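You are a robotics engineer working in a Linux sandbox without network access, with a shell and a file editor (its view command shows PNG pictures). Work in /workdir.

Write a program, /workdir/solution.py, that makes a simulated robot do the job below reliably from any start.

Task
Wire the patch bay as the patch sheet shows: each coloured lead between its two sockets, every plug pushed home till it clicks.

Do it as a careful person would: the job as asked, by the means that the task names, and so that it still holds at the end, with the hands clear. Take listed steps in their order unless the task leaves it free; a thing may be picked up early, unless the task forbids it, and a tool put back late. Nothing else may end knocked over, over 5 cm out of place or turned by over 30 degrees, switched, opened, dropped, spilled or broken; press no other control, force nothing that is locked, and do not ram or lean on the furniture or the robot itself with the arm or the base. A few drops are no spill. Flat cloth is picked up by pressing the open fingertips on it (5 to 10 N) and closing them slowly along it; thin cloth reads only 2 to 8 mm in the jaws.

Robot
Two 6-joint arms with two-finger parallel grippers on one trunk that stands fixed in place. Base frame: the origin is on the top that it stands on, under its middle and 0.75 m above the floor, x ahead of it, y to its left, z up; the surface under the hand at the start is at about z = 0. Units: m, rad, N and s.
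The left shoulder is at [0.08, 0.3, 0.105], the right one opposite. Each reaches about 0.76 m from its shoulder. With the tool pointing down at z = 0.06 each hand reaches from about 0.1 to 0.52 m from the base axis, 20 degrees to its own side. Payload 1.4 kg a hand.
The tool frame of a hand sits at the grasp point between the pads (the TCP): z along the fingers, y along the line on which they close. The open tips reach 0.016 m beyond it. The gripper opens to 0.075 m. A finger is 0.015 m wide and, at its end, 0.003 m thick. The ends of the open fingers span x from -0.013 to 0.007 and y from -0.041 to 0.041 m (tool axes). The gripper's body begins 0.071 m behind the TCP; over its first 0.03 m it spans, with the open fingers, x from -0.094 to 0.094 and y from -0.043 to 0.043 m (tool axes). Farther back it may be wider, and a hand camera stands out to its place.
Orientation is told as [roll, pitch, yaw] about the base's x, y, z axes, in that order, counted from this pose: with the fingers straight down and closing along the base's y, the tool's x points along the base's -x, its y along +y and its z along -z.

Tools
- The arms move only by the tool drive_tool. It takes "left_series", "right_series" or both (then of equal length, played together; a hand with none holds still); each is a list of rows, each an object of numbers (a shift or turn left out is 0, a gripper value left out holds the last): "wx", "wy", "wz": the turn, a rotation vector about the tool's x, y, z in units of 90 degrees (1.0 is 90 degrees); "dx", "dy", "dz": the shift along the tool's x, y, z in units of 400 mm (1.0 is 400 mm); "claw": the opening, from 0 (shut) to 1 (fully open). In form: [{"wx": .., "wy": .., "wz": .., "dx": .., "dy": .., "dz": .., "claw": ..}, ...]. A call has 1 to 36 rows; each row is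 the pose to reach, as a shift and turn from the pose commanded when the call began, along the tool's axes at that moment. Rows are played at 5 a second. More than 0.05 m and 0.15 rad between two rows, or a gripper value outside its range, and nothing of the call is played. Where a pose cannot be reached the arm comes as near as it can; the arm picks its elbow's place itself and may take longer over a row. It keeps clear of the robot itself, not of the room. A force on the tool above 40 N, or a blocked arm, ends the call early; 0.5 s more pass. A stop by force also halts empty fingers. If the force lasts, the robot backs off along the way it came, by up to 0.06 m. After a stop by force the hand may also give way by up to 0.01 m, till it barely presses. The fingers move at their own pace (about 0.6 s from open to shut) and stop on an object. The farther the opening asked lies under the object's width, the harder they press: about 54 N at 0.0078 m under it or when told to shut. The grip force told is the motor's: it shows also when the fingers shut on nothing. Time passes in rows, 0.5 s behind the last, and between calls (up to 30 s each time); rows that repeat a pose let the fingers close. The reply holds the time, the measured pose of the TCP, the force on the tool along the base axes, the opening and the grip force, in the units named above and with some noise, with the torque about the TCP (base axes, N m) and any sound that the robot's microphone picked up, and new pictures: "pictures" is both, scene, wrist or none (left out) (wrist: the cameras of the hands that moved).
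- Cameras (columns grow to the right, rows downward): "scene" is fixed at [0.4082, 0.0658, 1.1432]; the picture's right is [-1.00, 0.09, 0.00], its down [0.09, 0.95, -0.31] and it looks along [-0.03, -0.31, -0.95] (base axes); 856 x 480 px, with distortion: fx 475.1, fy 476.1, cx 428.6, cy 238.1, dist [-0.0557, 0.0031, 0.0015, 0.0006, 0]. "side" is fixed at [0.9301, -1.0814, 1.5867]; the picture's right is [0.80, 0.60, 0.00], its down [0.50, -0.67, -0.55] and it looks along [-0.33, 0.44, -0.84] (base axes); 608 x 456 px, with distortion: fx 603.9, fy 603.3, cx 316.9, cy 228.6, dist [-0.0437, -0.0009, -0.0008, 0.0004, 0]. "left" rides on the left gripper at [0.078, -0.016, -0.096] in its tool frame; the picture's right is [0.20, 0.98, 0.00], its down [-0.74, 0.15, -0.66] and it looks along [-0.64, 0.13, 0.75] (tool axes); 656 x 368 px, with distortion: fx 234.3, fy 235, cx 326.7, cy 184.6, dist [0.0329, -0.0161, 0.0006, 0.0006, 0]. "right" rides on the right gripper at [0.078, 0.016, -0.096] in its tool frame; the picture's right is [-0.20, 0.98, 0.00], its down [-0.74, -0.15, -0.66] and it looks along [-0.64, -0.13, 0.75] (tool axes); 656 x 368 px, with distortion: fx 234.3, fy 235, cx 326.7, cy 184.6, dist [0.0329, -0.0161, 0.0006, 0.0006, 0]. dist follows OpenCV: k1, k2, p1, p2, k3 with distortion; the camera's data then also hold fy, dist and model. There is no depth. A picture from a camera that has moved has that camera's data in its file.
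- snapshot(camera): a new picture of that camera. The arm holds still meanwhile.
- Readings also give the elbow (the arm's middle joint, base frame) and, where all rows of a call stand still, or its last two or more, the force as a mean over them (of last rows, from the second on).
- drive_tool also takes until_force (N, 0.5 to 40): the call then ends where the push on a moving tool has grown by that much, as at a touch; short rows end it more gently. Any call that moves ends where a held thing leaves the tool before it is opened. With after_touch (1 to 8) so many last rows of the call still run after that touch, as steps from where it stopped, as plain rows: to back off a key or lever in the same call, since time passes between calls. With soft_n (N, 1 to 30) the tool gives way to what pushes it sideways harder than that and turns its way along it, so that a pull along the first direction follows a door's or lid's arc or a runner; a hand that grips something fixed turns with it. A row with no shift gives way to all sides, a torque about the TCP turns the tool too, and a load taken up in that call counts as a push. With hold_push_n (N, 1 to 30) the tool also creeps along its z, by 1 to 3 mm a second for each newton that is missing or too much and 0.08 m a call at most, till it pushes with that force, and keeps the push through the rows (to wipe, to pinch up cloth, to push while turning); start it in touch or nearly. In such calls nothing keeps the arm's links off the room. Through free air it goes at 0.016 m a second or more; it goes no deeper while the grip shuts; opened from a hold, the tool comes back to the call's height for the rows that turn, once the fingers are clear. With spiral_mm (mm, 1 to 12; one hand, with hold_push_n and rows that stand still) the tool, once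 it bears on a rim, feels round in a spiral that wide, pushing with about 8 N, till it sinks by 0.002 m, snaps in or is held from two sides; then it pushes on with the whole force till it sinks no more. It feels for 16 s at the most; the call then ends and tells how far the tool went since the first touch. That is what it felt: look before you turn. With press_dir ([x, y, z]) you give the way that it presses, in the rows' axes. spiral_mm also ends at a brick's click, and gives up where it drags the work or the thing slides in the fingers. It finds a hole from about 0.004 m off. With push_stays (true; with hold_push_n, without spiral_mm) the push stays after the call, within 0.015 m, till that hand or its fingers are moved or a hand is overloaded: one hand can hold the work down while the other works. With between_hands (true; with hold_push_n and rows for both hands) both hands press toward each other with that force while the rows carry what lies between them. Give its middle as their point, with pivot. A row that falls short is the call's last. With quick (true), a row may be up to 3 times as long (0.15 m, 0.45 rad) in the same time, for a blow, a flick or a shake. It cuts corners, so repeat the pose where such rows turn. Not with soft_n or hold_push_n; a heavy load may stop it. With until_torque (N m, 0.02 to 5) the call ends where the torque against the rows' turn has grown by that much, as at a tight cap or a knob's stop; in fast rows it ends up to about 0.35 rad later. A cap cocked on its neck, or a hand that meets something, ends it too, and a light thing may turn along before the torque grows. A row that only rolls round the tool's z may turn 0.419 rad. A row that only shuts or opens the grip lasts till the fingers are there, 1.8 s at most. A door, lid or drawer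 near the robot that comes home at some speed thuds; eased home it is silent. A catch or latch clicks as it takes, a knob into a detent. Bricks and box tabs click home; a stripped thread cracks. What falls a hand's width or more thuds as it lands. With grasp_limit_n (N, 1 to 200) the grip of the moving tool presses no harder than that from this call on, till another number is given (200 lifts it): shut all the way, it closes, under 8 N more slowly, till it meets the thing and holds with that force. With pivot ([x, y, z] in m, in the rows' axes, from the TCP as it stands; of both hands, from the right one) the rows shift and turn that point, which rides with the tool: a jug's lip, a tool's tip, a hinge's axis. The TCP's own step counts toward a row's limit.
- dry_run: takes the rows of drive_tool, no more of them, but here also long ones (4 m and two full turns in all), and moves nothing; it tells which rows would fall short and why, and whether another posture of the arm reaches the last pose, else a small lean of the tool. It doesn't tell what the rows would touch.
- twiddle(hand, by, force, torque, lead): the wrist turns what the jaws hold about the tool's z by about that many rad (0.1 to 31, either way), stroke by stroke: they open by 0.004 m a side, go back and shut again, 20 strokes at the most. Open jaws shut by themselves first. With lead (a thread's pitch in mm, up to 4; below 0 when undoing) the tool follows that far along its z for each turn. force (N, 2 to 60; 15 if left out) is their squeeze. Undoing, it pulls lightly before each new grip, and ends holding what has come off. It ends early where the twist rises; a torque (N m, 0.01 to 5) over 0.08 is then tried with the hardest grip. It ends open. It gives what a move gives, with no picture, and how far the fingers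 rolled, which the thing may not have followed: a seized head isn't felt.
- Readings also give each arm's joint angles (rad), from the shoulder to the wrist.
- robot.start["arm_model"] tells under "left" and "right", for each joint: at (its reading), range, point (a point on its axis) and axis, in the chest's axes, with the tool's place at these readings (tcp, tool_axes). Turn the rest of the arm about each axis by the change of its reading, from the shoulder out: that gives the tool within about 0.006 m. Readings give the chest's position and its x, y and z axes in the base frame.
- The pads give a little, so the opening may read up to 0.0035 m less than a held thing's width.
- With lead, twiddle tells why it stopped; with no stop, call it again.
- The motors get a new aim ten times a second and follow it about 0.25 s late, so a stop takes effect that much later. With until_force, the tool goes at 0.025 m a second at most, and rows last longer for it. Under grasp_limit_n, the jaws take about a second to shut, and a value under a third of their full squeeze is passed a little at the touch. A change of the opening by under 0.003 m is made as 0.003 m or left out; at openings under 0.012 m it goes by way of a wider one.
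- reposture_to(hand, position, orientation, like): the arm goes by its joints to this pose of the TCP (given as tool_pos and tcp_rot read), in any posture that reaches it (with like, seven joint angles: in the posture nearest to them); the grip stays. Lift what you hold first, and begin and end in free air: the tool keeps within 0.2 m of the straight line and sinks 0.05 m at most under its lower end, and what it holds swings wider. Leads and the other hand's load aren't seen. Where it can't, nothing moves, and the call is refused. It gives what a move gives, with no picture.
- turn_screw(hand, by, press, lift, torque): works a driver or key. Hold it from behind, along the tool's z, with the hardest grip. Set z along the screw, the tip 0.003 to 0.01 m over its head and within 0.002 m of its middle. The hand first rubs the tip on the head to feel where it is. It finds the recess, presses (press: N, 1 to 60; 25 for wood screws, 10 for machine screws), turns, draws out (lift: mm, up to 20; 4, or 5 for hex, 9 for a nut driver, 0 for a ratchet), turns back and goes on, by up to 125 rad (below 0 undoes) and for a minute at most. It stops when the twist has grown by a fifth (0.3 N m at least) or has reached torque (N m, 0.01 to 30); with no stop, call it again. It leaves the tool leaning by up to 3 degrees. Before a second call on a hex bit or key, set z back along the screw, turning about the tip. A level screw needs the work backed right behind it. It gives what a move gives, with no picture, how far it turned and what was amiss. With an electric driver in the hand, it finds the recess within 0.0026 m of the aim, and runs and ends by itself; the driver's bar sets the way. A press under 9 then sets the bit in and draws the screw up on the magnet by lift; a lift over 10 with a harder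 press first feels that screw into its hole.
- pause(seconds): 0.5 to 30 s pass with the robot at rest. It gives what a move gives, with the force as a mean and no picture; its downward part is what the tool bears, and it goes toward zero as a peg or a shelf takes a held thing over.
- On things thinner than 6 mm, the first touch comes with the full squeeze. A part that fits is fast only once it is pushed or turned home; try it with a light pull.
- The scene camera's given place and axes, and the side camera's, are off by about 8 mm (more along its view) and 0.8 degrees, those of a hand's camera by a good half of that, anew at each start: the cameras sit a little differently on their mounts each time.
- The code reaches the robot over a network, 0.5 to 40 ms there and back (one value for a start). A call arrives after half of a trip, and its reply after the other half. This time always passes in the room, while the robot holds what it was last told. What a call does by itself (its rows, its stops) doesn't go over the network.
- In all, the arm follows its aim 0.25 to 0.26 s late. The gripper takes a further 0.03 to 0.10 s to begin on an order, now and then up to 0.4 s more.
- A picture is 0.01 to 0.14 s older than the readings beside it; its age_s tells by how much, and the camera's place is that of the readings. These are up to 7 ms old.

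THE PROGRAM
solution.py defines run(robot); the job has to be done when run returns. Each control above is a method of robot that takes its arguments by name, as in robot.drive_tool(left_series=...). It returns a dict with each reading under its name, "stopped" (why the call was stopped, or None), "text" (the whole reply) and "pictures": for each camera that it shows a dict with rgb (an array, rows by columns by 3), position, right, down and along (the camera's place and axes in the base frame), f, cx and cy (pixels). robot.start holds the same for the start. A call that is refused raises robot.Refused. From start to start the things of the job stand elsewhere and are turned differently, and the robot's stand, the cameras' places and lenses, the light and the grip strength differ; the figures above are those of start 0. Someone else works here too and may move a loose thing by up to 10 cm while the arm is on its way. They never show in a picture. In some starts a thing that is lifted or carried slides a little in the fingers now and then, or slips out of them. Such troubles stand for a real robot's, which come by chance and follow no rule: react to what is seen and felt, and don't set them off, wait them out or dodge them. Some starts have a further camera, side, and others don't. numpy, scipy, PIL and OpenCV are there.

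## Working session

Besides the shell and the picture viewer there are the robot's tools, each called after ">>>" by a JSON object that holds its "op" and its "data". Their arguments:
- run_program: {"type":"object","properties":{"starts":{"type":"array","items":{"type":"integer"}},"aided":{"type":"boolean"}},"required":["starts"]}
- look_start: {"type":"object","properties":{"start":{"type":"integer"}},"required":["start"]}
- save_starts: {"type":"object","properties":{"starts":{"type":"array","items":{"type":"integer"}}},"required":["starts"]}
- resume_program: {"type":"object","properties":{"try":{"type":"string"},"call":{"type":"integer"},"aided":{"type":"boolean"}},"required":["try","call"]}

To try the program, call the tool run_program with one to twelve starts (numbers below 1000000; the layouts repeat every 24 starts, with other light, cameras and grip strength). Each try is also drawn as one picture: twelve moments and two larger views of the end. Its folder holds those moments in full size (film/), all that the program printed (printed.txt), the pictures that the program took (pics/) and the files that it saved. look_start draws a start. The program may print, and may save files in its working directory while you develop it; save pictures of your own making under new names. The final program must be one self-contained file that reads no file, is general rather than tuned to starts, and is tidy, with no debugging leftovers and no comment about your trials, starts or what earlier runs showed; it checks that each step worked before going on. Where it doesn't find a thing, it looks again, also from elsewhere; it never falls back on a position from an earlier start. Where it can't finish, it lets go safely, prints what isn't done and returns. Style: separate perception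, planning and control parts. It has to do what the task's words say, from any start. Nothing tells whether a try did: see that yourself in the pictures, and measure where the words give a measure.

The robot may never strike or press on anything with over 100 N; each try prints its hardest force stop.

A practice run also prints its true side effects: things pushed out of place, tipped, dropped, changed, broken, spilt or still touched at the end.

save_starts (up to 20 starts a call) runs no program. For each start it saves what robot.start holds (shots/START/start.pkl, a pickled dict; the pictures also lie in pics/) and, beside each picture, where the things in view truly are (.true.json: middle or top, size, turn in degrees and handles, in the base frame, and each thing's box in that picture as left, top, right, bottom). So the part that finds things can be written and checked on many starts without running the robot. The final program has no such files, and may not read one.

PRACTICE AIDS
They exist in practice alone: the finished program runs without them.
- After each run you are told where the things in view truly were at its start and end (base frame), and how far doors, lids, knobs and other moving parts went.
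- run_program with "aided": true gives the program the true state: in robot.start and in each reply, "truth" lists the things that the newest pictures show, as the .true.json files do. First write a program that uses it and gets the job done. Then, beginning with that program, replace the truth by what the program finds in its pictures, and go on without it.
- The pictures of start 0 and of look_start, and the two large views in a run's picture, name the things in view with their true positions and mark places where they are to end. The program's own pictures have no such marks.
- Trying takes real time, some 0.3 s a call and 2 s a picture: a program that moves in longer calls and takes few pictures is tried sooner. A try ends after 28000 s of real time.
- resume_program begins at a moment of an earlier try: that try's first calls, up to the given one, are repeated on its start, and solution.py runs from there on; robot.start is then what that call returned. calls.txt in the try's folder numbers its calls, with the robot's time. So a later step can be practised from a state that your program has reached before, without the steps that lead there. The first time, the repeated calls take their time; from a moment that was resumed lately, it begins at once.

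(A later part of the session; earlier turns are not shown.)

```bash
cd /workdir; ls; ls src runs; cat build.py; cat src/10_geometry.py
```

```text
bay0.py
build.py
cal.pkl
cal1.py
cal2.py
core.py
e1.py
e2.py
e3.py
e4.py
geo0.py
kin0.py
lib0.py
m1.py
m2.py
mont.py
pics
runs
shots
solution.py
src
start0
t1.py
v
vw.py
runs:
003_start0
004_start0
004_start13
004_start6
005_start0
006_start15

src:
10_geometry.py
20_bay.py
50_arm.py
import glob,sys
src=''.join(open(f).read() for f in sorted(glob.glob('/workdir/src/[0-9]*.py')))
open('/workdir/core.py','w').write(src.rstrip()+'\n')
if len(sys.argv)>1:
    open('/workdir/solution.py','w').write((src+''.join(open('/workdir/'+f).read()+'\n' for f in sys.argv[1:] if f!='final')).rstrip()+'\n')
"""Wire the patch bay as the patch sheet shows.

Parts: geometry, perception (bay, sheet, plugs), arm model, planning, control, the job.
Units are metres and radians unless a name says otherwise.
"""
import cv2
import numpy as np
from scipy.optimize import least_squares
from scipy.spatial.transform import Rotation

# =============================================================================
# Geometry
# =============================================================================

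UP = np.array([0.0, 0.0, 1.0])
FINGERS_DOWN = np.diag([-1.0, 1.0, -1.0])


def norm(v):
    return np.linalg.norm(v, axis=-1)


def unit(v):
    v = np.asarray(v, float)
    return v / np.maximum(norm(v), 1e-9)[..., None]


def ramp(x, low, high):
    """0 at low, 1 at high, linear in between."""
    return np.clip((x - low) / (high - low), 0.0, 1.0)


def turn(rotvec):
    rotvec = np.asarray(rotvec, float)
    return Rotation.from_rotvec(rotvec.reshape(-1, 3)).as_matrix().reshape(rotvec.shape + (3,))


def rotvec_of(R):
    return Rotation.from_matrix(R.reshape(-1, 3, 3)).as_rotvec().reshape(R.shape[:-1])


def attitude(yaw_deg, tilt_deg=0.0, roll_deg=0.0):
    """Tool axes; a positive tilt lowers the camera and swings the fingers away from it."""
    yaw, tilt, roll = np.radians([yaw_deg, tilt_deg, roll_deg])
    return turn([0, 0, yaw]) @ turn([0, -tilt, 0]) @ turn([roll, 0, 0]) @ FINGERS_DOWN


class Pose:
    """A place and three axes (the columns of R), or a stack of them."""

    def __init__(self, p, R=None):
        self.p = np.asarray(p, float)
        self.R = np.eye(3) if R is None else np.asarray(R, float)

    @staticmethod
    def stack(poses):
        return Pose([pose.p for pose in poses], [pose.R for pose in poses])

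    @staticmethod
    def placing(own_point, at, R):
        """The pose with axes R that brings its own point to the place at."""
        return Pose(at - R @ own_point, R)

    def __getitem__(self, index):
        return Pose(self.p[index], self.R[index])

    def __matmul__(self, other):
        return Pose(self.p + (self.R @ other.p[..., None])[..., 0], self.R @ other.R)

    def inverse(self):
        back = np.swapaxes(self.R, -1, -2)
        return Pose(-(back @ self.p[..., None])[..., 0], back)

    def to_world(self, points):
        origin = self.p[..., None, :] if self.p.ndim > 1 else self.p
        return np.asarray(points, float) @ np.swapaxes(self.R, -1, -2) + origin

    def to_own(self, points):
        return (np.asarray(points, float) - self.p) @ self.R

    def shifted(self, step):
        return Pose(self.p + step, self.R)

    def nudged(self, step):
        """Shifted by step[:3] and turned by step[3:], both along the outer axes."""
        return Pose(self.p + step[:3], turn(step[3:]) @ self.R)

    def gap_to(self, other):
        """Distance and angle to another pose."""
        return norm(other.p - self.p), norm(rotvec_of(np.swapaxes(self.R, -1, -2) @ other.R))


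class View:
    """A picture with its lens and the pose of its camera."""

    def __init__(self, picture):
        self.rgb = np.asarray(picture["rgb"])
        u, _, vt = np.linalg.svd(np.column_stack([picture[k] for k in ("right", "down", "along")]))
        self.pose = Pose(picture["position"], u @ vt)
        self.focal = np.array([picture["f"], picture.get("fy", picture["f"])], float)
        self.middle = np.array([picture["cx"], picture["cy"]], float)
        self.dist = np.asarray(picture.get("dist", np.zeros(5)), float)
        self.open = np.ones(self.rgb.shape[:2], np.float32)
        self.logs = np.log(self.rgb.astype(np.float32) + 6)
        self.grey = np.log(self.rgb.mean(axis=2, dtype=np.float32) + 12)

    def project(self, points, pose=None):
        """Pixels of the points; far outside the picture for points that the lens can't see."""
        own = (pose or self.pose).to_own(points)
        depth = np.maximum(own[..., 2], 1e-4)
        x, y = own[..., 0] / depth, own[..., 1] / depth
        r2 = np.minimum(x * x + y * y, 3.5)
        k1, k2, p1, p2, k3 = self.dist
        gain = 1 + r2 * (k1 + r2 * (k2 + r2 * k3))
        bent = np.stack([x * gain + 2 * p1 * np.clip(x * y, -2, 2) + p2 * (r2 + 2 * np.minimum(x * x, r2)),
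                         y * gain + 2 * p2 * np.clip(x * y, -2, 2) + p1 * (r2 + 2 * np.minimum(y * y, r2))], -1)
        return np.clip(bent * self.focal + self.middle, -2e4, 2e4)

    def rays(self, pixels):
        lens = np.array([[self.focal[0], 0, self.middle[0]], [0, self.focal[1], self.middle[1]], [0, 0, 1]])
        flat = cv2.undistortPoints(np.asarray(pixels, float).reshape(-1, 1, 2), lens, self.dist).reshape(-1, 2)
        return unit(np.column_stack([flat, np.ones(len(flat))]) @ self.pose.R.T)

    def sample(self, image, points):
        """Values of an image of this view where the points are seen."""
        return sample_image(image, self.project(points))


def sample_image(image, pixels):
    """Interpolated values at the pixels; 0 outside the image."""
    flat = pixels.reshape(-1, 2).astype(np.float32)
    padded = np.vstack([flat, np.zeros((-len(flat) % 512, 2), np.float32)]).reshape(-1, 512, 2)
    values = cv2.remap(image, padded, None, cv2.INTER_LINEAR, borderMode=cv2.BORDER_CONSTANT)
    return values.reshape((-1,) + image.shape[2:])[:len(flat)].reshape(pixels.shape[:-1] + image.shape[2:])


def plane_grid(half_x, half_y, cell):
    """Points of a grid in the plane z = 0: rows along x, columns along y."""
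    nx, ny = round(half_x / cell), round(half_y / cell)
    x, y = np.meshgrid(np.arange(-nx, nx + 1) * cell, np.arange(-ny, ny + 1) * cell, indexing="ij")
    return np.stack([x, y, np.zeros_like(x)], -1)


def peak_of(scores):
    """Height of the highest peak, and its offset in cells from the middle of the scores."""
    i, j = np.unravel_index(np.argmax(scores), scores.shape)
    place = np.array([i, j], float)
    if 0 < i < scores.shape[0] - 1 and 0 < j < scores.shape[1] - 1:
        for axis, (before, at, after) in enumerate((scores[i - 1:i + 2, j], scores[i, j - 1:j + 2])):
            place[axis] += 0.5 * (before - after) / min(before + after - 2 * at, -1e-9)
    return float(scores[i, j]), place - (np.array(scores.shape) - 1) / 2
```

```bash
cd /workdir; cat src/20_bay.py src/50_arm.py; cat t1.py
```

```text
# =============================================================================
# Perception: the bay
# =============================================================================

BAY_HEIGHT = 0.045
BAY_HALF = np.array([0.050, 0.1335])
SOCKETS = np.array([[(row - 0.5) * 0.038, (column - 2.5) * 0.043, 0.0]
                    for row in range(2) for column in range(6)])


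def plate_look(points):
    """Rough brightness of the bay's top at points in its own frame, without the lettering."""
    x, y = points[..., 0], points[..., 1]
    look = np.where(x < -0.0325, 1.25, np.where((x > 0.033) & (x < 0.048), 0.3, 1.0))
    radius = norm(points[..., None, :] - SOCKETS).min(axis=-1)
    look = look * np.interp(radius * 1000, [3.2, 3.6, 4.4, 4.8, 8.7, 9.3], [0, 0.9, 0.9, 0, 0, 1])
    return np.where((abs(x) < BAY_HALF[0]) & (abs(y) < BAY_HALF[1]), look, 0.0).astype(np.float32)


def local_contrast(image, valid, fine, coarse):
    """Band-pass with its amplitude evened out, so that shade and glare count little."""
    def blur(values, sigma):
        return cv2.GaussianBlur(values * valid, (0, 0), sigma) / (cv2.GaussianBlur(valid, (0, 0), sigma) + 1e-3)
    band = blur(image, fine) - blur(image, coarse)
    return band / np.sqrt(blur(band * band, coarse) + 0.005) * valid


def find_plate(view, guess, reach, turns_deg):
    """The bay's pose as this view has it, searched for round a guess, and how well it matches."""
    cell = 0.0015
    half = BAY_HALF + 0.012
    look = plate_look(plane_grid(*half, cell))
    look = local_contrast(look, np.ones_like(look), 1.0, 5.0)
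    grid = plane_grid(*(half + reach), cell)
    best = (-1.0, guess)
    for angle in np.radians(turns_deg):
        pose = Pose(guess.p, turn([0, 0, angle]) @ guess.R)
        pixels = view.project(pose.to_world(grid))
        seen = local_contrast(sample_image(view.grey, pixels), np.floor(sample_image(view.open, pixels) + 1e-3), 1.0, 5.0)
        score, cells = peak_of(cv2.matchTemplate(seen, look, cv2.TM_CCORR) / np.sum(look * look))
        if score > best[0]:
            best = (score, Pose(pose.to_world(np.append(cells * cell, 0)), pose.R))
    return best[1], best[0]


def spot_sockets(view, bay, reach, which=range(len(SOCKETS))):
    """Numbers and pixels of the empty sockets that show within reach of where they are expected."""
    cell, half = 0.0004, 0.0116
    look = cv2.GaussianBlur(plate_look(plane_grid(half, half, cell) + SOCKETS[2]), (0, 0), 1.3)
    grid = plane_grid(half + reach, half + reach, cell)
    numbers, pixels = [], []
    for number in which:
        patch = view.sample(view.grey, bay.to_world(grid + SOCKETS[number]))
        score, cells = peak_of(cv2.matchTemplate(patch, look, cv2.TM_CCOEFF_NORMED))
        place = SOCKETS[number] + np.append(cells * cell, 0)
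        disc = bay.to_world(plane_grid(0.009, 0.009, 0.003) + place)
        if score > 0.6 and np.abs(cells).max() * cell < reach - cell and view.sample(view.open, disc).min() > 0.9:
            numbers.append(number)
            pixels.append(view.project(bay.to_world(place)))
    return np.array(numbers, int), np.array(pixels).reshape(-1, 2)


def fit_camera(view, points, pixels, slack, turn_slack):
    """The camera pose near the view's own that brings the points to the pixels, and their errors."""
    scale = np.repeat([slack, turn_slack], 3)

    def errors(step):
        return view.project(points, view.pose.nudged(step * scale)) - pixels
    step = least_squares(lambda s: np.append(errors(s) / 0.3, s), np.zeros(6), loss="soft_l1").x
    return view.pose.nudged(step * scale), norm(errors(step))


def survey_sockets(view, bay):
    """Numbers and pixels of the sockets in a view whose pose may be off by centimetres."""
    seen, score = find_plate(view, bay, 0.04, [-3, 0, 3])
    told = view.pose
    view.pose = bay @ seen.inverse() @ told
    for reach in (0.008, 0.004, 0.002):
        numbers, pixels = spot_sockets(view, bay, reach)
        if len(numbers) < 4:
            break
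        view.pose, errors = fit_camera(view, bay.to_world(SOCKETS[numbers]), pixels, 0.01, 0.05)
        numbers, pixels = numbers[errors < 0.6], pixels[errors < 0.6]
    view.pose = told
    return (numbers, pixels) if score > 0.2 and len(numbers) >= 5 else None


# =============================================================================
# Arm model: kinematics, and what the joint readings are off by
# =============================================================================

JOINTS = [0, 1, 3, 4, 5, 6]
PAD = np.array([-0.002, 0.0, 0.010])
CAMERA = np.array([0.078, 0.016, -0.096])


class Arm:
    """Kinematics of one arm, with joint offsets, sag and the hand camera's mounting error."""

    LINK_MASSES = (1.0, 1.0, 0.5, 0.9)
    SAG_PER_NM = np.radians([0.0, 0.05, 0.05, 0.9, 0.9, 0.0])

    def __init__(self, start, side):
        model = start["arm_model"][side]
        chest = Pose(start["chest position"], np.transpose(start["chest axes"]))
        self.rest = np.array(model["at"])[JOINTS]
        self.low, self.high = np.array(model["range"])[JOINTS].T
        self.points = chest.to_world(np.array(model["point"])[JOINTS])
        self.axes = unit(np.array(model["axis"])[JOINTS]) @ chest.R.T
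        u, _, vt = np.linalg.svd(np.transpose(model["tool_axes"]))
        self.tool = chest @ Pose(model["tcp"], u @ vt)
        self.offsets = np.zeros(6)
        self.mount = np.zeros(6)

    def chain(self, q):
        """Tool pose, joint points and joint axes at the angles q (which may be stacked)."""
        link = Pose(np.zeros(q.shape[:-1] + (3,)), np.broadcast_to(np.eye(3), q.shape[:-1] + (3, 3)))
        turns = turn(self.axes * (q - self.rest)[..., None])
        points, axes = [], []
        for i, point in enumerate(self.points):
            points.append(link.p + link.R @ point)
            axes.append(link.R @ self.axes[i])
            link = link @ Pose(point - turns[..., i, :, :] @ point, turns[..., i, :, :])
        return link @ self.tool, np.stack(points, -2), np.stack(axes, -2)

    def forward(self, q):
        return self.chain(q)[0]

    def inverse(self, goal, margin=0.0):
        """Joint angles nearest to the goal pose(s) within the joints' ranges, and by how much they miss."""
        away = goal.p - self.points[0]
        q = np.zeros(goal.p.shape[:-1] + (6,)) + [0.0, 0.5, 1.3, 1.1, np.pi / 2, 0.0]
        q[..., 0] = np.arctan2(away[..., 1], away[..., 0]) * self.axes[0, 2]
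        low, high = self.low + margin, self.high - margin
        for _ in range(25):
            tool, points, axes = self.chain(q)
            miss = np.concatenate([goal.p - tool.p, 0.1 * rotvec_of(goal.R @ np.swapaxes(tool.R, -1, -2))], -1)
            effect = np.concatenate([np.cross(axes, tool.p[..., None, :] - points), 0.1 * axes], -1)
            pull = (effect @ miss[..., None])[..., 0]
            effect = effect * ~(((q <= low) & (pull < 0)) | ((q >= high) & (pull > 0)))[..., None]
            step = np.linalg.solve(effect @ np.swapaxes(effect, -1, -2) + 1e-4 * np.eye(6), effect @ miss[..., None])[..., 0]
            q = np.clip(q + step / np.maximum(1, 2.5 * np.abs(step).max(axis=-1, keepdims=True)), low, high)
            if np.abs(step).max() < 1e-4:
                break
        return q, norm(miss)

    def sag(self, q):
        """How far the weight of the links bends each joint."""
        tool, points, axes = self.chain(q)
        joint = np.moveaxis(points, -2, 0)
        centres = ((joint[1] + joint[2]) / 2, (joint[2] + joint[3]) / 2, joint[4], joint[5] + 0.03 * tool.R[..., 2])
        torque = 0.0
        for centre, mass, carriers in zip(centres, self.LINK_MASSES, (2, 3, 4, 6)):
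            moment = np.cross(centre[..., None, :] - points, -9.8 * mass * UP)
            torque = torque + np.sum(axes * moment, axis=-1) * (np.arange(6) < carriers)
        return torque * self.SAG_PER_NM

    def correction(self, q):
        """The motion that takes the hand from where it is read to where it truly is."""
        return self.forward(q + self.offsets + self.sag(q)) @ self.forward(q).inverse()

    def true_camera(self, q, told):
        return self.correction(q) @ told @ Pose(self.mount[:3], turn(self.mount[3:]))

    def reading_for(self, goal):
        """The pose(s) to command for the true goal, or for the nearest that the joints allow."""
        q, _ = self.inverse(goal)
        q = q - self.offsets - self.sag(q)
        cramped = ((q < self.low + 0.02) | (q > self.high - 0.02)).any(axis=-1)
        if cramped.any():
            q = np.where(cramped[..., None], self.inverse(self.forward(q), 0.02)[0], q)
        return self.forward(q)

    def reaches(self, goal, margin=0.06):
        return self.inverse(goal, margin)[1] < 5e-4


def calibrate(arm, bay, sightings):
    """Fit the arm's offsets, the camera's mount and the bay's pose to sightings of the sockets.

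    A sighting is (joint angles, camera pose as told, view, socket numbers, pixels).
    Gives the bay's pose and the typical error in pixels.
    """
    spread = np.array([0.008, 0.012, 0.015, 0.025, 0.02, 0.03] + [0.004] * 3 + [0.008] * 3 + [0.02, 0.02, 0.05])
    angles = np.array([sighting[0] for sighting in sightings])
    told = Pose.stack([sighting[1] for sighting in sightings])

    def errors(x):
        x = x * spread
        arm.offsets, arm.mount = x[:6], x[6:12]
        pose = bay.nudged(np.array([x[12], x[13], 0, 0, 0, x[14]]))
        cameras = arm.true_camera(angles, told)
        return pose, np.concatenate([view.project(pose.to_world(SOCKETS[numbers]), cameras[i]) - pixels
                                     for i, (_, _, view, numbers, pixels) in enumerate(sightings)])
    fit = least_squares(lambda x: np.append(errors(x)[1] / 1.0, x), np.zeros(len(spread)), loss="soft_l1", f_scale=2.0)
    pose, left = errors(fit.x)
    return pose, float(np.median(norm(left)))


from core import *
import pickle,time
np.set_printoptions(precision=4,suppress=True,linewidth=160)
for s in range(24):
    st=pickle.load(open(f'shots/{s}/start.pkl','rb'));t=time.time()
    v=View(st['pictures']['scene']);b,sc=find_plate(v,Pose([0.3,-0.25,BAY_HEIGHT]),0.2,range(-30,31,3))
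    print(s,b.p[:2],np.degrees(rotvec_of(b.R)[2]).round(),round(sc,2),round(time.time()-t,1),end=' | ' if s%3<2 else '\n')
for s in (0,13,6):
    L=pickle.load(open(f'runs/004_start{s}/log.pkl','rb'));arm=Arm(L[0],'right');S=[]
    bay,_=find_plate(View(L[0]['pictures']['scene']),Pose([0.3,-0.25,BAY_HEIGHT]),0.2,range(-30,31,3))
    t=time.time()
    for r in L:
        if r['tag']!='cal': continue
        v=View(r['pictures']['right']);f=survey_sockets(v,bay)
        if f: S.append((np.array(r['right_joint angles'])[JOINTS],v.pose,v,*f))
    print(len(S),time.time()-t)
    for sub in (S,S[:6],S[6:12],S[12:18]):
        b,e=calibrate(arm,bay,sub);print(b.p,np.degrees(rotvec_of(b.R)[2]).round(2),round(e,2),np.degrees(arm.offsets).round(1),(arm.mount[:3]*1e3).round(1),np.degrees(arm.mount[3:]).round(1))
```

```bash
cd /workdir; cat lib0.py e4.py vw.py mont.py
```

```text
import numpy as np, pickle, time, cv2
from scipy.spatial.transform import Rotation as Rot
np.set_printoptions(precision=4,suppress=True,linewidth=160)
def rv(v): return Rot.from_rotvec(v).as_matrix()
def logr(R): return Rot.from_matrix(R).as_rotvec()
DOWN=np.diag([-1.,1,-1])
def ori(yaw=0,tilt=0,roll=0):
    # tilt>0: fingers point toward the side opposite the camera (camera low)
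    return rv([0,0,np.radians(yaw)])@rv([0,-np.radians(tilt),0])@rv([np.radians(roll),0,0])@DOWN
IDX=[0,1,3,4,5,6]
class Arm:
    def __init__(s,start,side):
        m=start['arm_model'][side]
        c=np.array(start['chest position'])
        s.at=np.array(m['at'])[IDX]; s.rng=np.array(m['range'])[IDX]
        s.pt=np.array(m['point'])[IDX]+c; s.ax=np.array(m['axis'])[IDX]
        s.ax/=np.linalg.norm(s.ax,axis=1)[:,None]
        s.p=np.array(m['tcp'])+c; s.R=np.array(m['tool_axes']).T
    def fk(s,q,full=False):
        R=np.eye(3);t=np.zeros(3);P=[];A=[]
        for i in range(6):
            P.append(R@s.pt[i]+t);A.append(R@s.ax[i])
            Ri=rv(s.ax[i]*(q[i]-s.at[i]))
            t=t+R@(s.pt[i]-Ri@s.pt[i]);R=R@Ri
        p=R@s.p+t
        if full: return p,R@s.R,np.array(P),np.array(A)
        return p,R@s.R
    def ik(s,p,R,q,n=40):
        q=np.array(q,float)
        for _ in range(n):
            p0,R0,P,A=s.fk(q,True)
            e=np.r_[p-p0,0.2*Rot.from_matrix(R@R0.T).as_rotvec()]
            if np.linalg.norm(e)<1e-4: break
            J=np.vstack([np.cross(A,p0-P).T,0.2*A.T])
            dq=np.linalg.solve(J.T@J+1e-4*np.eye(6),J.T@e)
            dq*=min(1,0.5/np.abs(dq).max())
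            q=np.clip(q+dq,s.rng[:,0],s.rng[:,1])
        return q,np.linalg.norm(e)
KEYS=('clock','left_','right_','chest ')
def extra(r): return ' | '.join(l for l in r['text'].split('\n') if not l.startswith(KEYS) and 'joints allow' not in l)
LOG=[]
def record(r,tag,**k):
    LOG.append(dict(r,tag=tag,**k))
def dump(name='log.pkl'):
    pickle.dump(LOG,open(name,'wb'))
class Hand:
    def __init__(s,robot,side):
        s.robot=robot;s.side=side;s.r=robot.start
        s.cp,s.cR=s.pose()
        s.arm=Arm(robot.start,side) if 'arm_model' in robot.start else None
    def pose(s):
        return np.array(s.r[s.side+'_tool_pos']),Rot.from_euler('xyz',s.r[s.side+'_tcp_rot']).as_matrix()@DOWN
    def q(s): return np.array(s.r[s.side+'_joint angles'])[IDX]
    def rows(s,way,claw=None):
        out=[]
        for p,R in way:
            d=s.cR.T@(p-s.cp)/0.4;w=logr(s.cR.T@R)/(np.pi/2)
            row=dict(dx=d[0],dy=d[1],dz=d[2],wx=w[0],wy=w[1],wz=w[2])
            if claw is not None: row['claw']=claw
            out.append({k:float(v) for k,v in row.items()})
        return out
    def line(s,p,R,step=0.03,astep=0.12,n=None):
        w=logr(s.cR.T@R)
        n=n or max(1,int(np.ceil(np.linalg.norm(p-s.cp)/step)),int(np.ceil(np.linalg.norm(w)/astep)))
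        return [(s.cp+(p-s.cp)*k/n,s.cR@rv(w*k/n)) for k in range(1,n+1)]
    def can(s,p,R):
        q=s.q()
        for a,b in s.line(np.array(p),R):
            q,e=s.arm.ik(a,b,q)
            if e>5e-4: return False
        return True
    def go(s,p=None,R=None,claw=None,step=0.03,astep=0.12,hold=0,n=None,tag='',**kw):
        p=s.cp if p is None else np.array(p,float);R=s.cR if R is None else R
        return s.play(s.line(p,R,step,astep,n)+[(p,R)]*hold,claw,tag,**kw)
    def play(s,way,claw=None,tag='',**kw):
        p,R=way[-1]
        t=time.time()
        s.r=s.robot.drive_tool(**{s.side+'_series':s.rows(way,claw)},**kw)
        s.cp,s.cR=p,R
        mp,mR=s.pose();x=extra(s.r)
        record(s.r,tag,cmd=(p,R))
        say(f"[{tag}] t={s.r['clock']:.1f} p={mp} err={((mp-p)*1000).round(1)} rerr={np.degrees(logr(mR@R.T)).round(1)} F={s.r[s.side+'_force']} w={s.r[s.side+'_width']} g={s.r[s.side+'_grasp_force']} real={time.time()-t:.1f} {x}")
        if s.r['stopped'] or 'short' in x or 'hold_push_n' in kw: s.cp,s.cR=mp,mR
        return s.r
def show_truth(r,key):
    for t in r.get('truth',[]):
        if key in t['name'] and 'plug' in t['name']: say("   ",t["name"][:6],t['centre'],t['yaw'],t['tilt'])
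def say(*a):
    with open('trace.txt','a') as f: print(*a,file=f)
def gtau(A,q):
    p,R,P,X=A.fk(q,True)
    ms=[(P[1]*.5+P[2]*.5,1.0,2),(P[2]*.5+P[3]*.5,1.0,3),(P[4],.5,4),(P[5]+R@[0,0,0.03],.9,6)]
    return np.array([sum(X[j]@np.cross(m-P[j],[0,0,-9.8*w]) for m,w,n in ms if j<n) for j in range(6)])
class CHand(Hand):
    def cal(s,dq,k): s.dq=np.radians(dq);s.k=np.radians(k)
    def err(s,q): return s.dq+s.k*gtau(s.arm,q)
    def true(s):
        q=s.q();p,R=s.arm.fk(q);p2,R2=s.arm.fk(q+s.err(q));mp,mR=s.pose()
        return mp+p2-p,R2@R.T@mR
    def toread(s,p,R):
        q,e=s.arm.ik(np.array(p,float),R,s.q())
        if e>1e-3: say('UNREACHABLE',p,e)
        return s.arm.fk(q-s.err(q))
    def to(s,p,R,**k): return s.go(*s.toread(p,R),**k)
    def path(s,way,**k): return s.play([s.toread(p,R) for p,R in way],**k)
    def inhand(s,col):
        p,R=s.true()
        T=[t for t in s.r['truth'] if t['name']==col+' jack plug']
        t=min(T,key=lambda t:np.linalg.norm(np.array(t['centre'])-p))
        c=np.array(t['centre']);d=axis(t)
        say('   inhand',(R.T@(c-p)*1000).round(1),(R.T@d).round(2),'theta',np.degrees(np.arctan2(*(R.T@d)[[0,2]])).round(1))
        return R.T@(c-p),R.T@d
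def axis(t):
    y=np.radians(t['yaw']);k=np.radians(t['tilt'])
    return np.array([-np.sin(y)*np.sin(k),np.cos(y)*np.sin(k),-np.cos(k)])
def run(robot):
    record(robot.start,'start')
    h=Hand(robot,'right');l=Hand(robot,'left')
    h.go([0.34,-0.5,0.14],ori(0,10),tag='up')
    h.go([0.38,-0.12,0.12],ori(0,10),tag='up')
    # left camera looks along -y, level
    look=np.array([-0.64,0.13,0.75])
    for yaw,claw in((0,0.18),(90,0.18),(90,1),(-60,0.5)):
        h.go([0.38,-0.12,0.10],ori(yaw,0),claw=claw,tag='pose')
        R=ori(-75,50);cam=np.array([0.36,0.14,0.17])
        l.go(cam-R@[0.078,-0.016,-0.096],R,claw=1,hold=1,pictures='both',tag='look')
    dump()
import sys,pickle,glob
from mont import *
from geo0 import Cam
def crop(p,at=(0.29,-0.33,0.06),half=0.2,size=(656,368)):
    c=Cam(p);u,v=c.proj([at])[0];r=half*p['f']/np.linalg.norm(np.array(at)-c.p);s=size[0]/2/r
    M=np.array([[s,0,size[0]/2-s*u],[0,s,size[1]/2-s*v]])
    return cv2.warpAffine(p['rgb'][...,::-1],M,size,flags=cv2.INTER_CUBIC)
def gam(i): return (255*(i/255.)**0.7).astype(np.uint8)
if __name__=='__main__':
    d=sys.argv[1];L=pickle.load(open(d+'/log.pkl','rb'));ims=[];lab=[]
    for k in sys.argv[2:]:
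        k=int(k);r=L[k]
        for n,p in r['pictures'].items():
            ims.append(gam(p['rgb'][...,::-1] if n in('right','left') else crop(p,r['right_tool_pos'])));lab.append(f"{k} {r['tag']}")
    cv2.imwrite('v/a.png',mont(ims,3 if len(ims)>4 else 2,0.8 if len(ims)>4 else 1,lab))
import cv2,numpy as np,sys
def mont(ims,cols,scale=1.0,labels=None):
    h=max(i.shape[0] for i in ims);w=max(i.shape[1] for i in ims)
    rows=(len(ims)+cols-1)//cols
    M=np.zeros((rows*h,cols*w,3),np.uint8)
    for k,i in enumerate(ims):
        if i.ndim==2: i=cv2.cvtColor(i,cv2.COLOR_GRAY2BGR)
        i=i.copy()
        if labels: cv2.putText(i,str(labels[k]),(4,18),cv2.FONT_HERSHEY_SIMPLEX,0.6,(0,255,0),2)
        M[(k//cols)*h:(k//cols)*h+i.shape[0],(k%cols)*w:(k%cols)*w+i.shape[1]]=i
    if scale!=1: M=cv2.resize(M,None,fx=scale,fy=scale,interpolation=cv2.INTER_AREA if scale<1 else cv2.INTER_CUBIC)
    return M
```

View /workdir/start0/pics/000_scene.png

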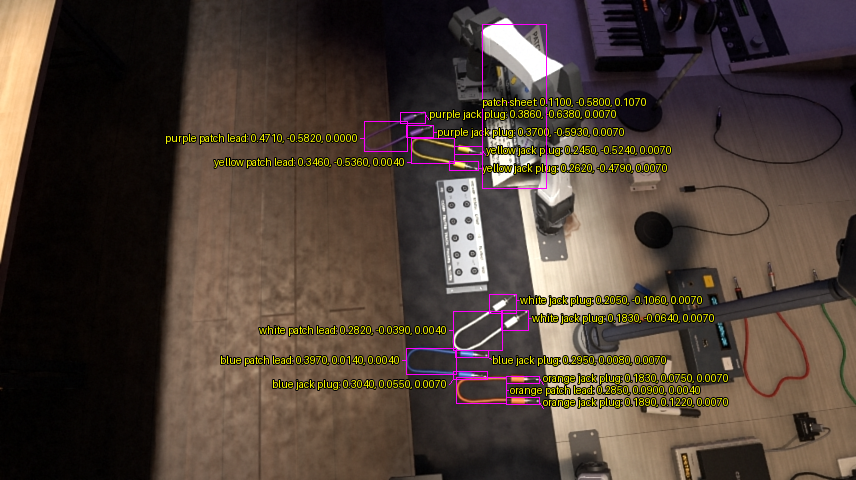

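```bash
cd /workdir; cat e3.py; cat runs/005_start0/trace.txt | cut -c1-330; ls runs/005_start0 runs/005_start0/film; cat shots/0/pics/*scene*.true.json 2>/dev/null | head -80; ls shots/0 shots/0/pics
```

```text
def run(robot):
    record(robot.start,'start')
    h=CHand(robot,'right');h.cal([-0.3,-0.3,0.2,-0.7,0,-1.2],[0,0.05,0,0.88,0.9,0])
    B=np.array([0.2906,-0.2927,0.046])
    h.go([0.30,-0.55,0.12],ori(0,5),tag='up')
    c=np.array([0.262,-0.479,0.007]);y=np.radians(70);d=np.array([-np.sin(y),np.cos(y),0])
    g=c-0.012*d;R=ori(-20,-15)
    pad=np.array([-0.003,0,0.008])
    h.to(g+[0,0,0.05]-R@pad,R,claw=0.45,pictures='wrist',tag='over')
    h.to(g+[0,0,0.01]-R@pad,R,hold=1,pictures='wrist',tag='over')
    h.to(g+[0,0,-0.012]-R@pad,R,step=0.003,until_force=4,pictures='wrist',tag='down');say(h.true()[0])
    h.go(h.cp+[0,0,0.001],claw=0,hold=5,grasp_limit_n=12,pictures='both',tag='grip');h.inhand('yellow')
    R=ori(-90,15)
    h.to([0.27,-0.49,0.05],ori(-20,0),tag='lift')
    h.to([0.29,-0.485,0.05],R,pictures='both',tag='turn');c,d=h.inhand('yellow');show_truth(h.r,'yellow')
    tip=c+0.0385*d;piv=c-0.012*d
    wall=np.array([0.29,B[1]-0.1335,0.025])
    e0=np.arcsin(-(R@d)[2]);L=0.0505
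    way=[(wall+[0,-0.003,0]+L*np.array([0,-np.cos(e0),np.sin(e0)])-R@piv-[0,0.004,0],R)]
    h.to(*way[0],pictures='both',tag='wall');h.inhand('yellow')
    for a,b in((e0,np.radians(55)),(np.radians(55),np.radians(82))):
        h.path([(wall+[0,0.001,0]+L*np.array([0,-np.cos(e),np.sin(e)])-R@piv,R) for e in np.linspace(a,b,6)],pictures='both',tag='arc');h.inhand('yellow');show_truth(h.r,'yellow')
    h.to([0.29,-0.45,0.13],R,claw=0,grasp_limit_n=200,pictures='both',tag='lift');c,d=h.inhand('yellow')
    th=np.degrees(np.arctan2(d[0],d[2]));R=ori(-20,th)
    tip=c+0.0385*d
    s=B+[0.019,-1.5*0.043,0]
    h.to(s+[0,0,0.09]-R@tip,R,pictures='both',tag='above');show_truth(h.r,'yellow')
    h.to(s+[0,0,0.008]-R@tip,R,hold=1,pictures='both',tag='above');show_truth(h.r,'yellow');h.inhand('yellow')
    robot.snapshot(camera='side')
    h.go(h.cp-[0,0,0.015],step=0.003,until_force=4,pictures='wrist',tag='touch');show_truth(h.r,'yellow')
    h.go(hold=10,hold_push_n=20,spiral_mm=5,press_dir=[float(v) for v in h.cR.T@[0,0,-1]],pictures='both',tag='spiral');show_truth(h.r,'yellow');h.inhand('yellow')
    h.go(claw=0.35,hold=2,tag='open')
    h.go(h.cp+[-0.02,0,0.09],pictures='both',tag='away');show_truth(h.r,'yellow')
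    h.to([0.33,-0.2,0.16],ori(60,15),pictures='both',tag='away');show_truth(h.r,'yellow')
    robot.snapshot(camera='side')
    dump()
[up] t=1.7 p=[ 0.2988 -0.5509  0.1212] err=[-1.2 -0.9  1.2] rerr=[-0.2  0.1 -0. ] F=[3.0, -2.9, 1.0] w=0.075 g=0.0 real=1.7 
[over] t=3.2 p=[ 0.2732 -0.4802  0.0692] err=[ 1.4 -0.7  1.2] rerr=[-0.1 -0.6  0.2] F=[-0.1, -0.3, 0.8] w=0.0333 g=0.0 real=2.5 
[over] t=4.4 p=[ 0.272  -0.4797  0.0293] err=[ 0.1 -0.1  1.4] rerr=[-0.  -0.3  0.3] F=[0.5, -1.2, 0.1] w=0.0333 g=0.1 real=2.0 
[down] t=6.1 p=[ 0.2724 -0.4796  0.0206] err=[ 0.4  0.1 14.7] rerr=[-0.  -0.3  0.2] F=[0.0, 0.1, 0.0] w=0.0333 g=0.0 real=2.4 stopped in row 6 (right hand): the force on the tool changed by as much as was asked; the commanded pose now lies on the row's line, as far along as the tool got
[ 0.273  -0.4828  0.0182]
[grip] t=7.8 p=[ 0.272  -0.4792  0.0209] err=[-0.4  0.4 -0.7] rerr=[0.1 0.3 0.1] F=[-3.0, 1.7, -0.3] w=0.0131 g=15.1 real=4.4 
   inhand [ 8.8  2.4 14.2] [ 0.97 -0.01  0.26] theta 75.0
[lift] t=9.0 p=[ 0.2709 -0.4867  0.05  ] err=[ 0.5  0.6 -1.2] rerr=[-0.   0.6 -0.2] F=[-0.6, 0.7, 0.4] w=0.0131 g=14.4 real=2.6 
[turn] t=11.7 p=[ 0.2909 -0.4855  0.0494] err=[-0.6 -1.6 -1.3] rerr=[ 0.5  0.4 -0.2] F=[2.9, -2.1, 0.0] w=0.0131 g=14.9 real=10.1 
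   inhand [10.1 -0.3 12.6] [0.97 0.   0.23] theta 76.5
    yellow [0.206, -0.505, 0.008] 29.0 82
    yellow [0.289, -0.48, 0.034] 0.0 62
[wall] t=12.5 p=[ 0.2923 -0.4728  0.0573] err=[ 0.5 -0.4 -1.5] rerr=[ 0.5  0.2 -0.1] F=[1.3, -1.6, -0.8] w=0.0131 g=14.6 real=4.1 
   inhand [ 9.4 -0.9 12.7] [0.97 0.   0.23] theta 76.5
[arc] t=14.3 p=[ 0.292  -0.4611  0.0732] err=[  0.5 -12.1  -2.8] rerr=[-2.4  0.2 -0.6] F=[-0.2, -1.2, -0.6] w=0.0131 g=14.6 real=6.9 
   inhand [ 8.3 -0.7 12.7] [0.97 0.01 0.24] theta 76.4
    yellow [0.205, -0.483, 0.014] 36.0 71
    yellow [0.29, -0.458, 0.058] -1.0 59
[arc] t=16.6 p=[ 0.2927 -0.4504  0.0859] err=[  1.4 -23.4   1.3] rerr=[-5.8  0.7 -1.2] F=[0.1, -4.6, 0.4] w=0.0135 g=10.7 real=8.6 
   inhand [ 5.5 -1.3 16.5] [0.89 0.05 0.46] theta 62.7
    yellow [0.209, -0.475, 0.019] 39.0 62
    yellow [0.29, -0.452, 0.068] -5.0 42
[lift] t=17.5 p=[ 0.2902 -0.449   0.1298] err=[-0.8 -0.2 -0.7] rerr=[-0.1  0.3 -0.3] F=[-0.4, 0.8, -1.5] w=0.0127 g=53.7 real=4.7 
   inhand [ 8.6 -1.1 15.5] [0.89 0.05 0.45] theta 63.1
[above] t=20.7 p=[ 0.3014 -0.3535  0.1895] err=[-1.4 -0.7 -2. ] rerr=[ 0.2  1.  -0.4] F=[0.5, 0.1, -0.3] w=0.0127 g=53.8 real=12.0 
    yellow [0.301, -0.4, 0.092] 72.0 13
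    yellow [0.309, -0.358, 0.177] 64.0 0
[above] t=22.1 p=[ 0.302  -0.3523  0.1092] err=[-0.6  0.5 -0.3] rerr=[-0.   0.7 -0. ] F=[0.3, 0.3, 1.1] w=0.0127 g=53.8 real=6.0 
    yellow [0.294, -0.406, 0.083] 65.0 5
    yellow [0.311, -0.357, 0.097] 64.0 1
   inhand [ 3.2  1.3 15.1] [0.89 0.01 0.45] theta 63.4
[touch] t=23.7 p=[ 0.3023 -0.3524  0.0952] err=[-0.3  0.4  0.7] rerr=[-0.1  0.4 -0.2] F=[-0.1, 0.4, 0.9] w=0.0127 g=54.3 real=5.3 
    yellow [0.294, -0.406, 0.083] 65.0 5
    yellow [0.311, -0.356, 0.084] 64.0 1
[spiral] t=42.9 p=[ 0.3166 -0.3555  0.0875] err=[14.  -2.7 -7. ] rerr=[ -0.6 -11.5   0. ] F=[-0.7, 1.0, 5.2] w=0.0127 g=54.6 real=50.6 right hand out of reach, approached as far as the arm can: row 11 (row 11: joint 3 at its end (1 is at the shoulder); short by 0.0 m and 0.0 rad) | the right tool went since the first touch: [0.0
    yellow [0.29, -0.405, 0.083] 66.0 9
    yellow [0.329, -0.359, 0.083] 65.0 14
   inhand [-2.3  3.4 14.3] [ 1.   -0.03  0.04] theta 88.0
[open] t=44.2 p=[ 0.3    -0.3546  0.0532] err=[-16.6   0.9 -34.3] rerr=[0.5 7.9 0.1] F=[-2.2, 1.4, 3.4] w=0.0268 g=0.1 real=3.3 
[away] t=45.6 p=[ 0.2874 -0.3547  0.1243] err=[ -9.2   0.8 -53.2] rerr=[ 0.8 12.6 -0.1] F=[0.0, -0.8, -2.4] w=0.0268 g=0.1 real=5.5 
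    yellow [0.214, -0.377, 0.099] 28.0 9
    yellow [0.252, -0.351, 0.098] 28.0 12
[away] t=49.1 p=[ 0.3133 -0.2     0.106 ] err=[-15.   -2.  -54.7] rerr=[ 0.3 12.  -0.6] F=[0.0, -0.4, -0.6] w=0.0268 g=0.0 real=11.2 
    yellow [0.402, -0.177, 0.05] 97.0 4
    yellow [0.4, -0.145, 0.038] 96.0 11
runs/005_start0:
calls.txt
film
film.png
log.pkl
pics
printed.txt
solution.py
trace.txt

runs/005_start0/film:
00_0s.png
01_6s.png
02_8s.png
03_13s.png
04_14s.png
05_17s.png
06_18s.png
07_21s.png
08_22s.png
09_46s.png
10_49s.png
11_49s.png
{"time_s": 0.0, "things": [{"name": "purple patch lead", "centre": [0.471, -0.582, 0.0], "corners": [[0.406, -0.58, 0.007], [0.422, -0.626, 0.007], [0.52, -0.586, -0.007], [0.506, -0.551, -0.003]], "top_z": 0.007, "box": [364, 121, 407, 151]}, {"name": "purple jack plug", "centre": [0.386, -0.638, 0.007], "size": [0.014, 0.014, 0.077], "yaw": 109.0, "tilt": 90, "foot_top_z": [-0.001, 0.015], "box": [400, 112, 425, 123]}, {"name": "purple jack plug", "centre": [0.37, -0.593, 0.007], "size": [0.014, 0.014, 0.077], "yaw": 109.0, "tilt": 90, "foot_top_z": [-0.001, 0.015], "box": [406, 125, 433, 137]}, {"name": "yellow patch lead", "centre": [0.346, -0.536, 0.004], "corners": [[0.28, -0.537, 0.007], [0.382, -0.57, 0.003], [0.395, -0.54, 0.003], [0.297, -0.492, 0.007]], "top_z": 0.007, "box": [411, 138, 454, 163]}, {"name": "yellow jack plug", "centre": [0.245, -0.524, 0.007], "size": [0.014, 0.014, 0.077], "yaw": 69.0, "tilt": 90, "foot_top_z": [0.0, 0.014], "box": [454, 146, 482, 154]}, {"name": "yellow jack plug", "centre": [0.262, -0.479, 0.007], "size": [0.014, 0.014, 0.077], "yaw": 70.0, "tilt": 90, "foot_top_z": [0.0, 0.014], "box": [449, 161, 478, 170]}, {"name": "white patch lead", "centre": [0.282, -0.039, 0.004], "corners": [[0.216, -0.046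, 0.007], [0.238, -0.088, 0.007], [0.332, -0.035, 0.003], [0.323, -0.006, 0.003]], "top_z": 0.007, "box": [453, 311, 502, 350]}, {"name": "white jack plug", "centre": [0.205, -0.106, 0.007], "size": [0.014, 0.014, 0.077], "yaw": 118.0, "tilt": 90, "foot_top_z": [0.0, 0.014], "box": [489, 294, 516, 313]}, {"name": "white jack plug", "centre": [0.183, -0.064, 0.007], "size": [0.014, 0.014, 0.077], "yaw": 118.0, "tilt": 90, "foot_top_z": [0.0, 0.014], "box": [501, 310, 528, 330]}, {"name": "blue patch lead", "centre": [0.397, 0.014, 0.004], "corners": [[0.332, 0.001, 0.007], [0.436, -0.01, 0.003], [0.446, 0.025, 0.003], [0.341, 0.048, 0.007]], "top_z": 0.007, "box": [406, 348, 456, 374]}, {"name": "blue jack plug", "centre": [0.295, 0.008, 0.007], "size": [0.014, 0.014, 0.077], "yaw": 80.0, "tilt": 90, "foot_top_z": [0.0, 0.014], "box": [455, 350, 488, 357]}, {"name": "blue jack plug", "centre": [0.304, 0.055, 0.007], "size": [0.014, 0.014, 0.077], "yaw": 79.0, "tilt": 90, "foot_top_z": [0.0, 0.014], "box": [453, 371, 487, 379]}, {"name": "orange patch lead", "centre": [0.285, 0.09, 0.004], "corners": [[0.221, 0.07, 0.007], [0.328, 0.068, 0.003], [0.33, 0.105, 0.003], [0.226, 0.118, 0.007]], "top_z": 0.007, "box": [456, 377, 506, 403]}, {"name": "orange jack plug", "centre": [0.183, 0.075, 0.007], "size": [0.014, 0.014, 0.077], "yaw": 83.0, "tilt": 90, "foot_top_z": [0.0, 0.014], "box": [506, 376, 539, 383]}, {"name": "orange jack plug", "centre": [0.189, 0.122, 0.007], "size": [0.014, 0.014, 0.077], "yaw": 83.0, "tilt": 90, "foot_top_z": [0.0, 0.014], "box": [506, 397, 539, 404]}, {"name": "patch sheet", "centre": [0.11, -0.58, 0.107], "size": [0.34, 0.153, 0.213], "yaw": 89.0, "tilt": 0, "foot_top_z": [0.0, 0.213], "box": [482, 24, 546, 188]}]}shots/0:
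pics
start.pkl

shots/0/pics:
000_left.json
000_left.png
000_left.true.json
000_right.json
000_right.png
000_right.true.json
000_scene.json
000_scene.png
000_scene.true.json
000_side.json
000_side.png
000_side.true.json
```

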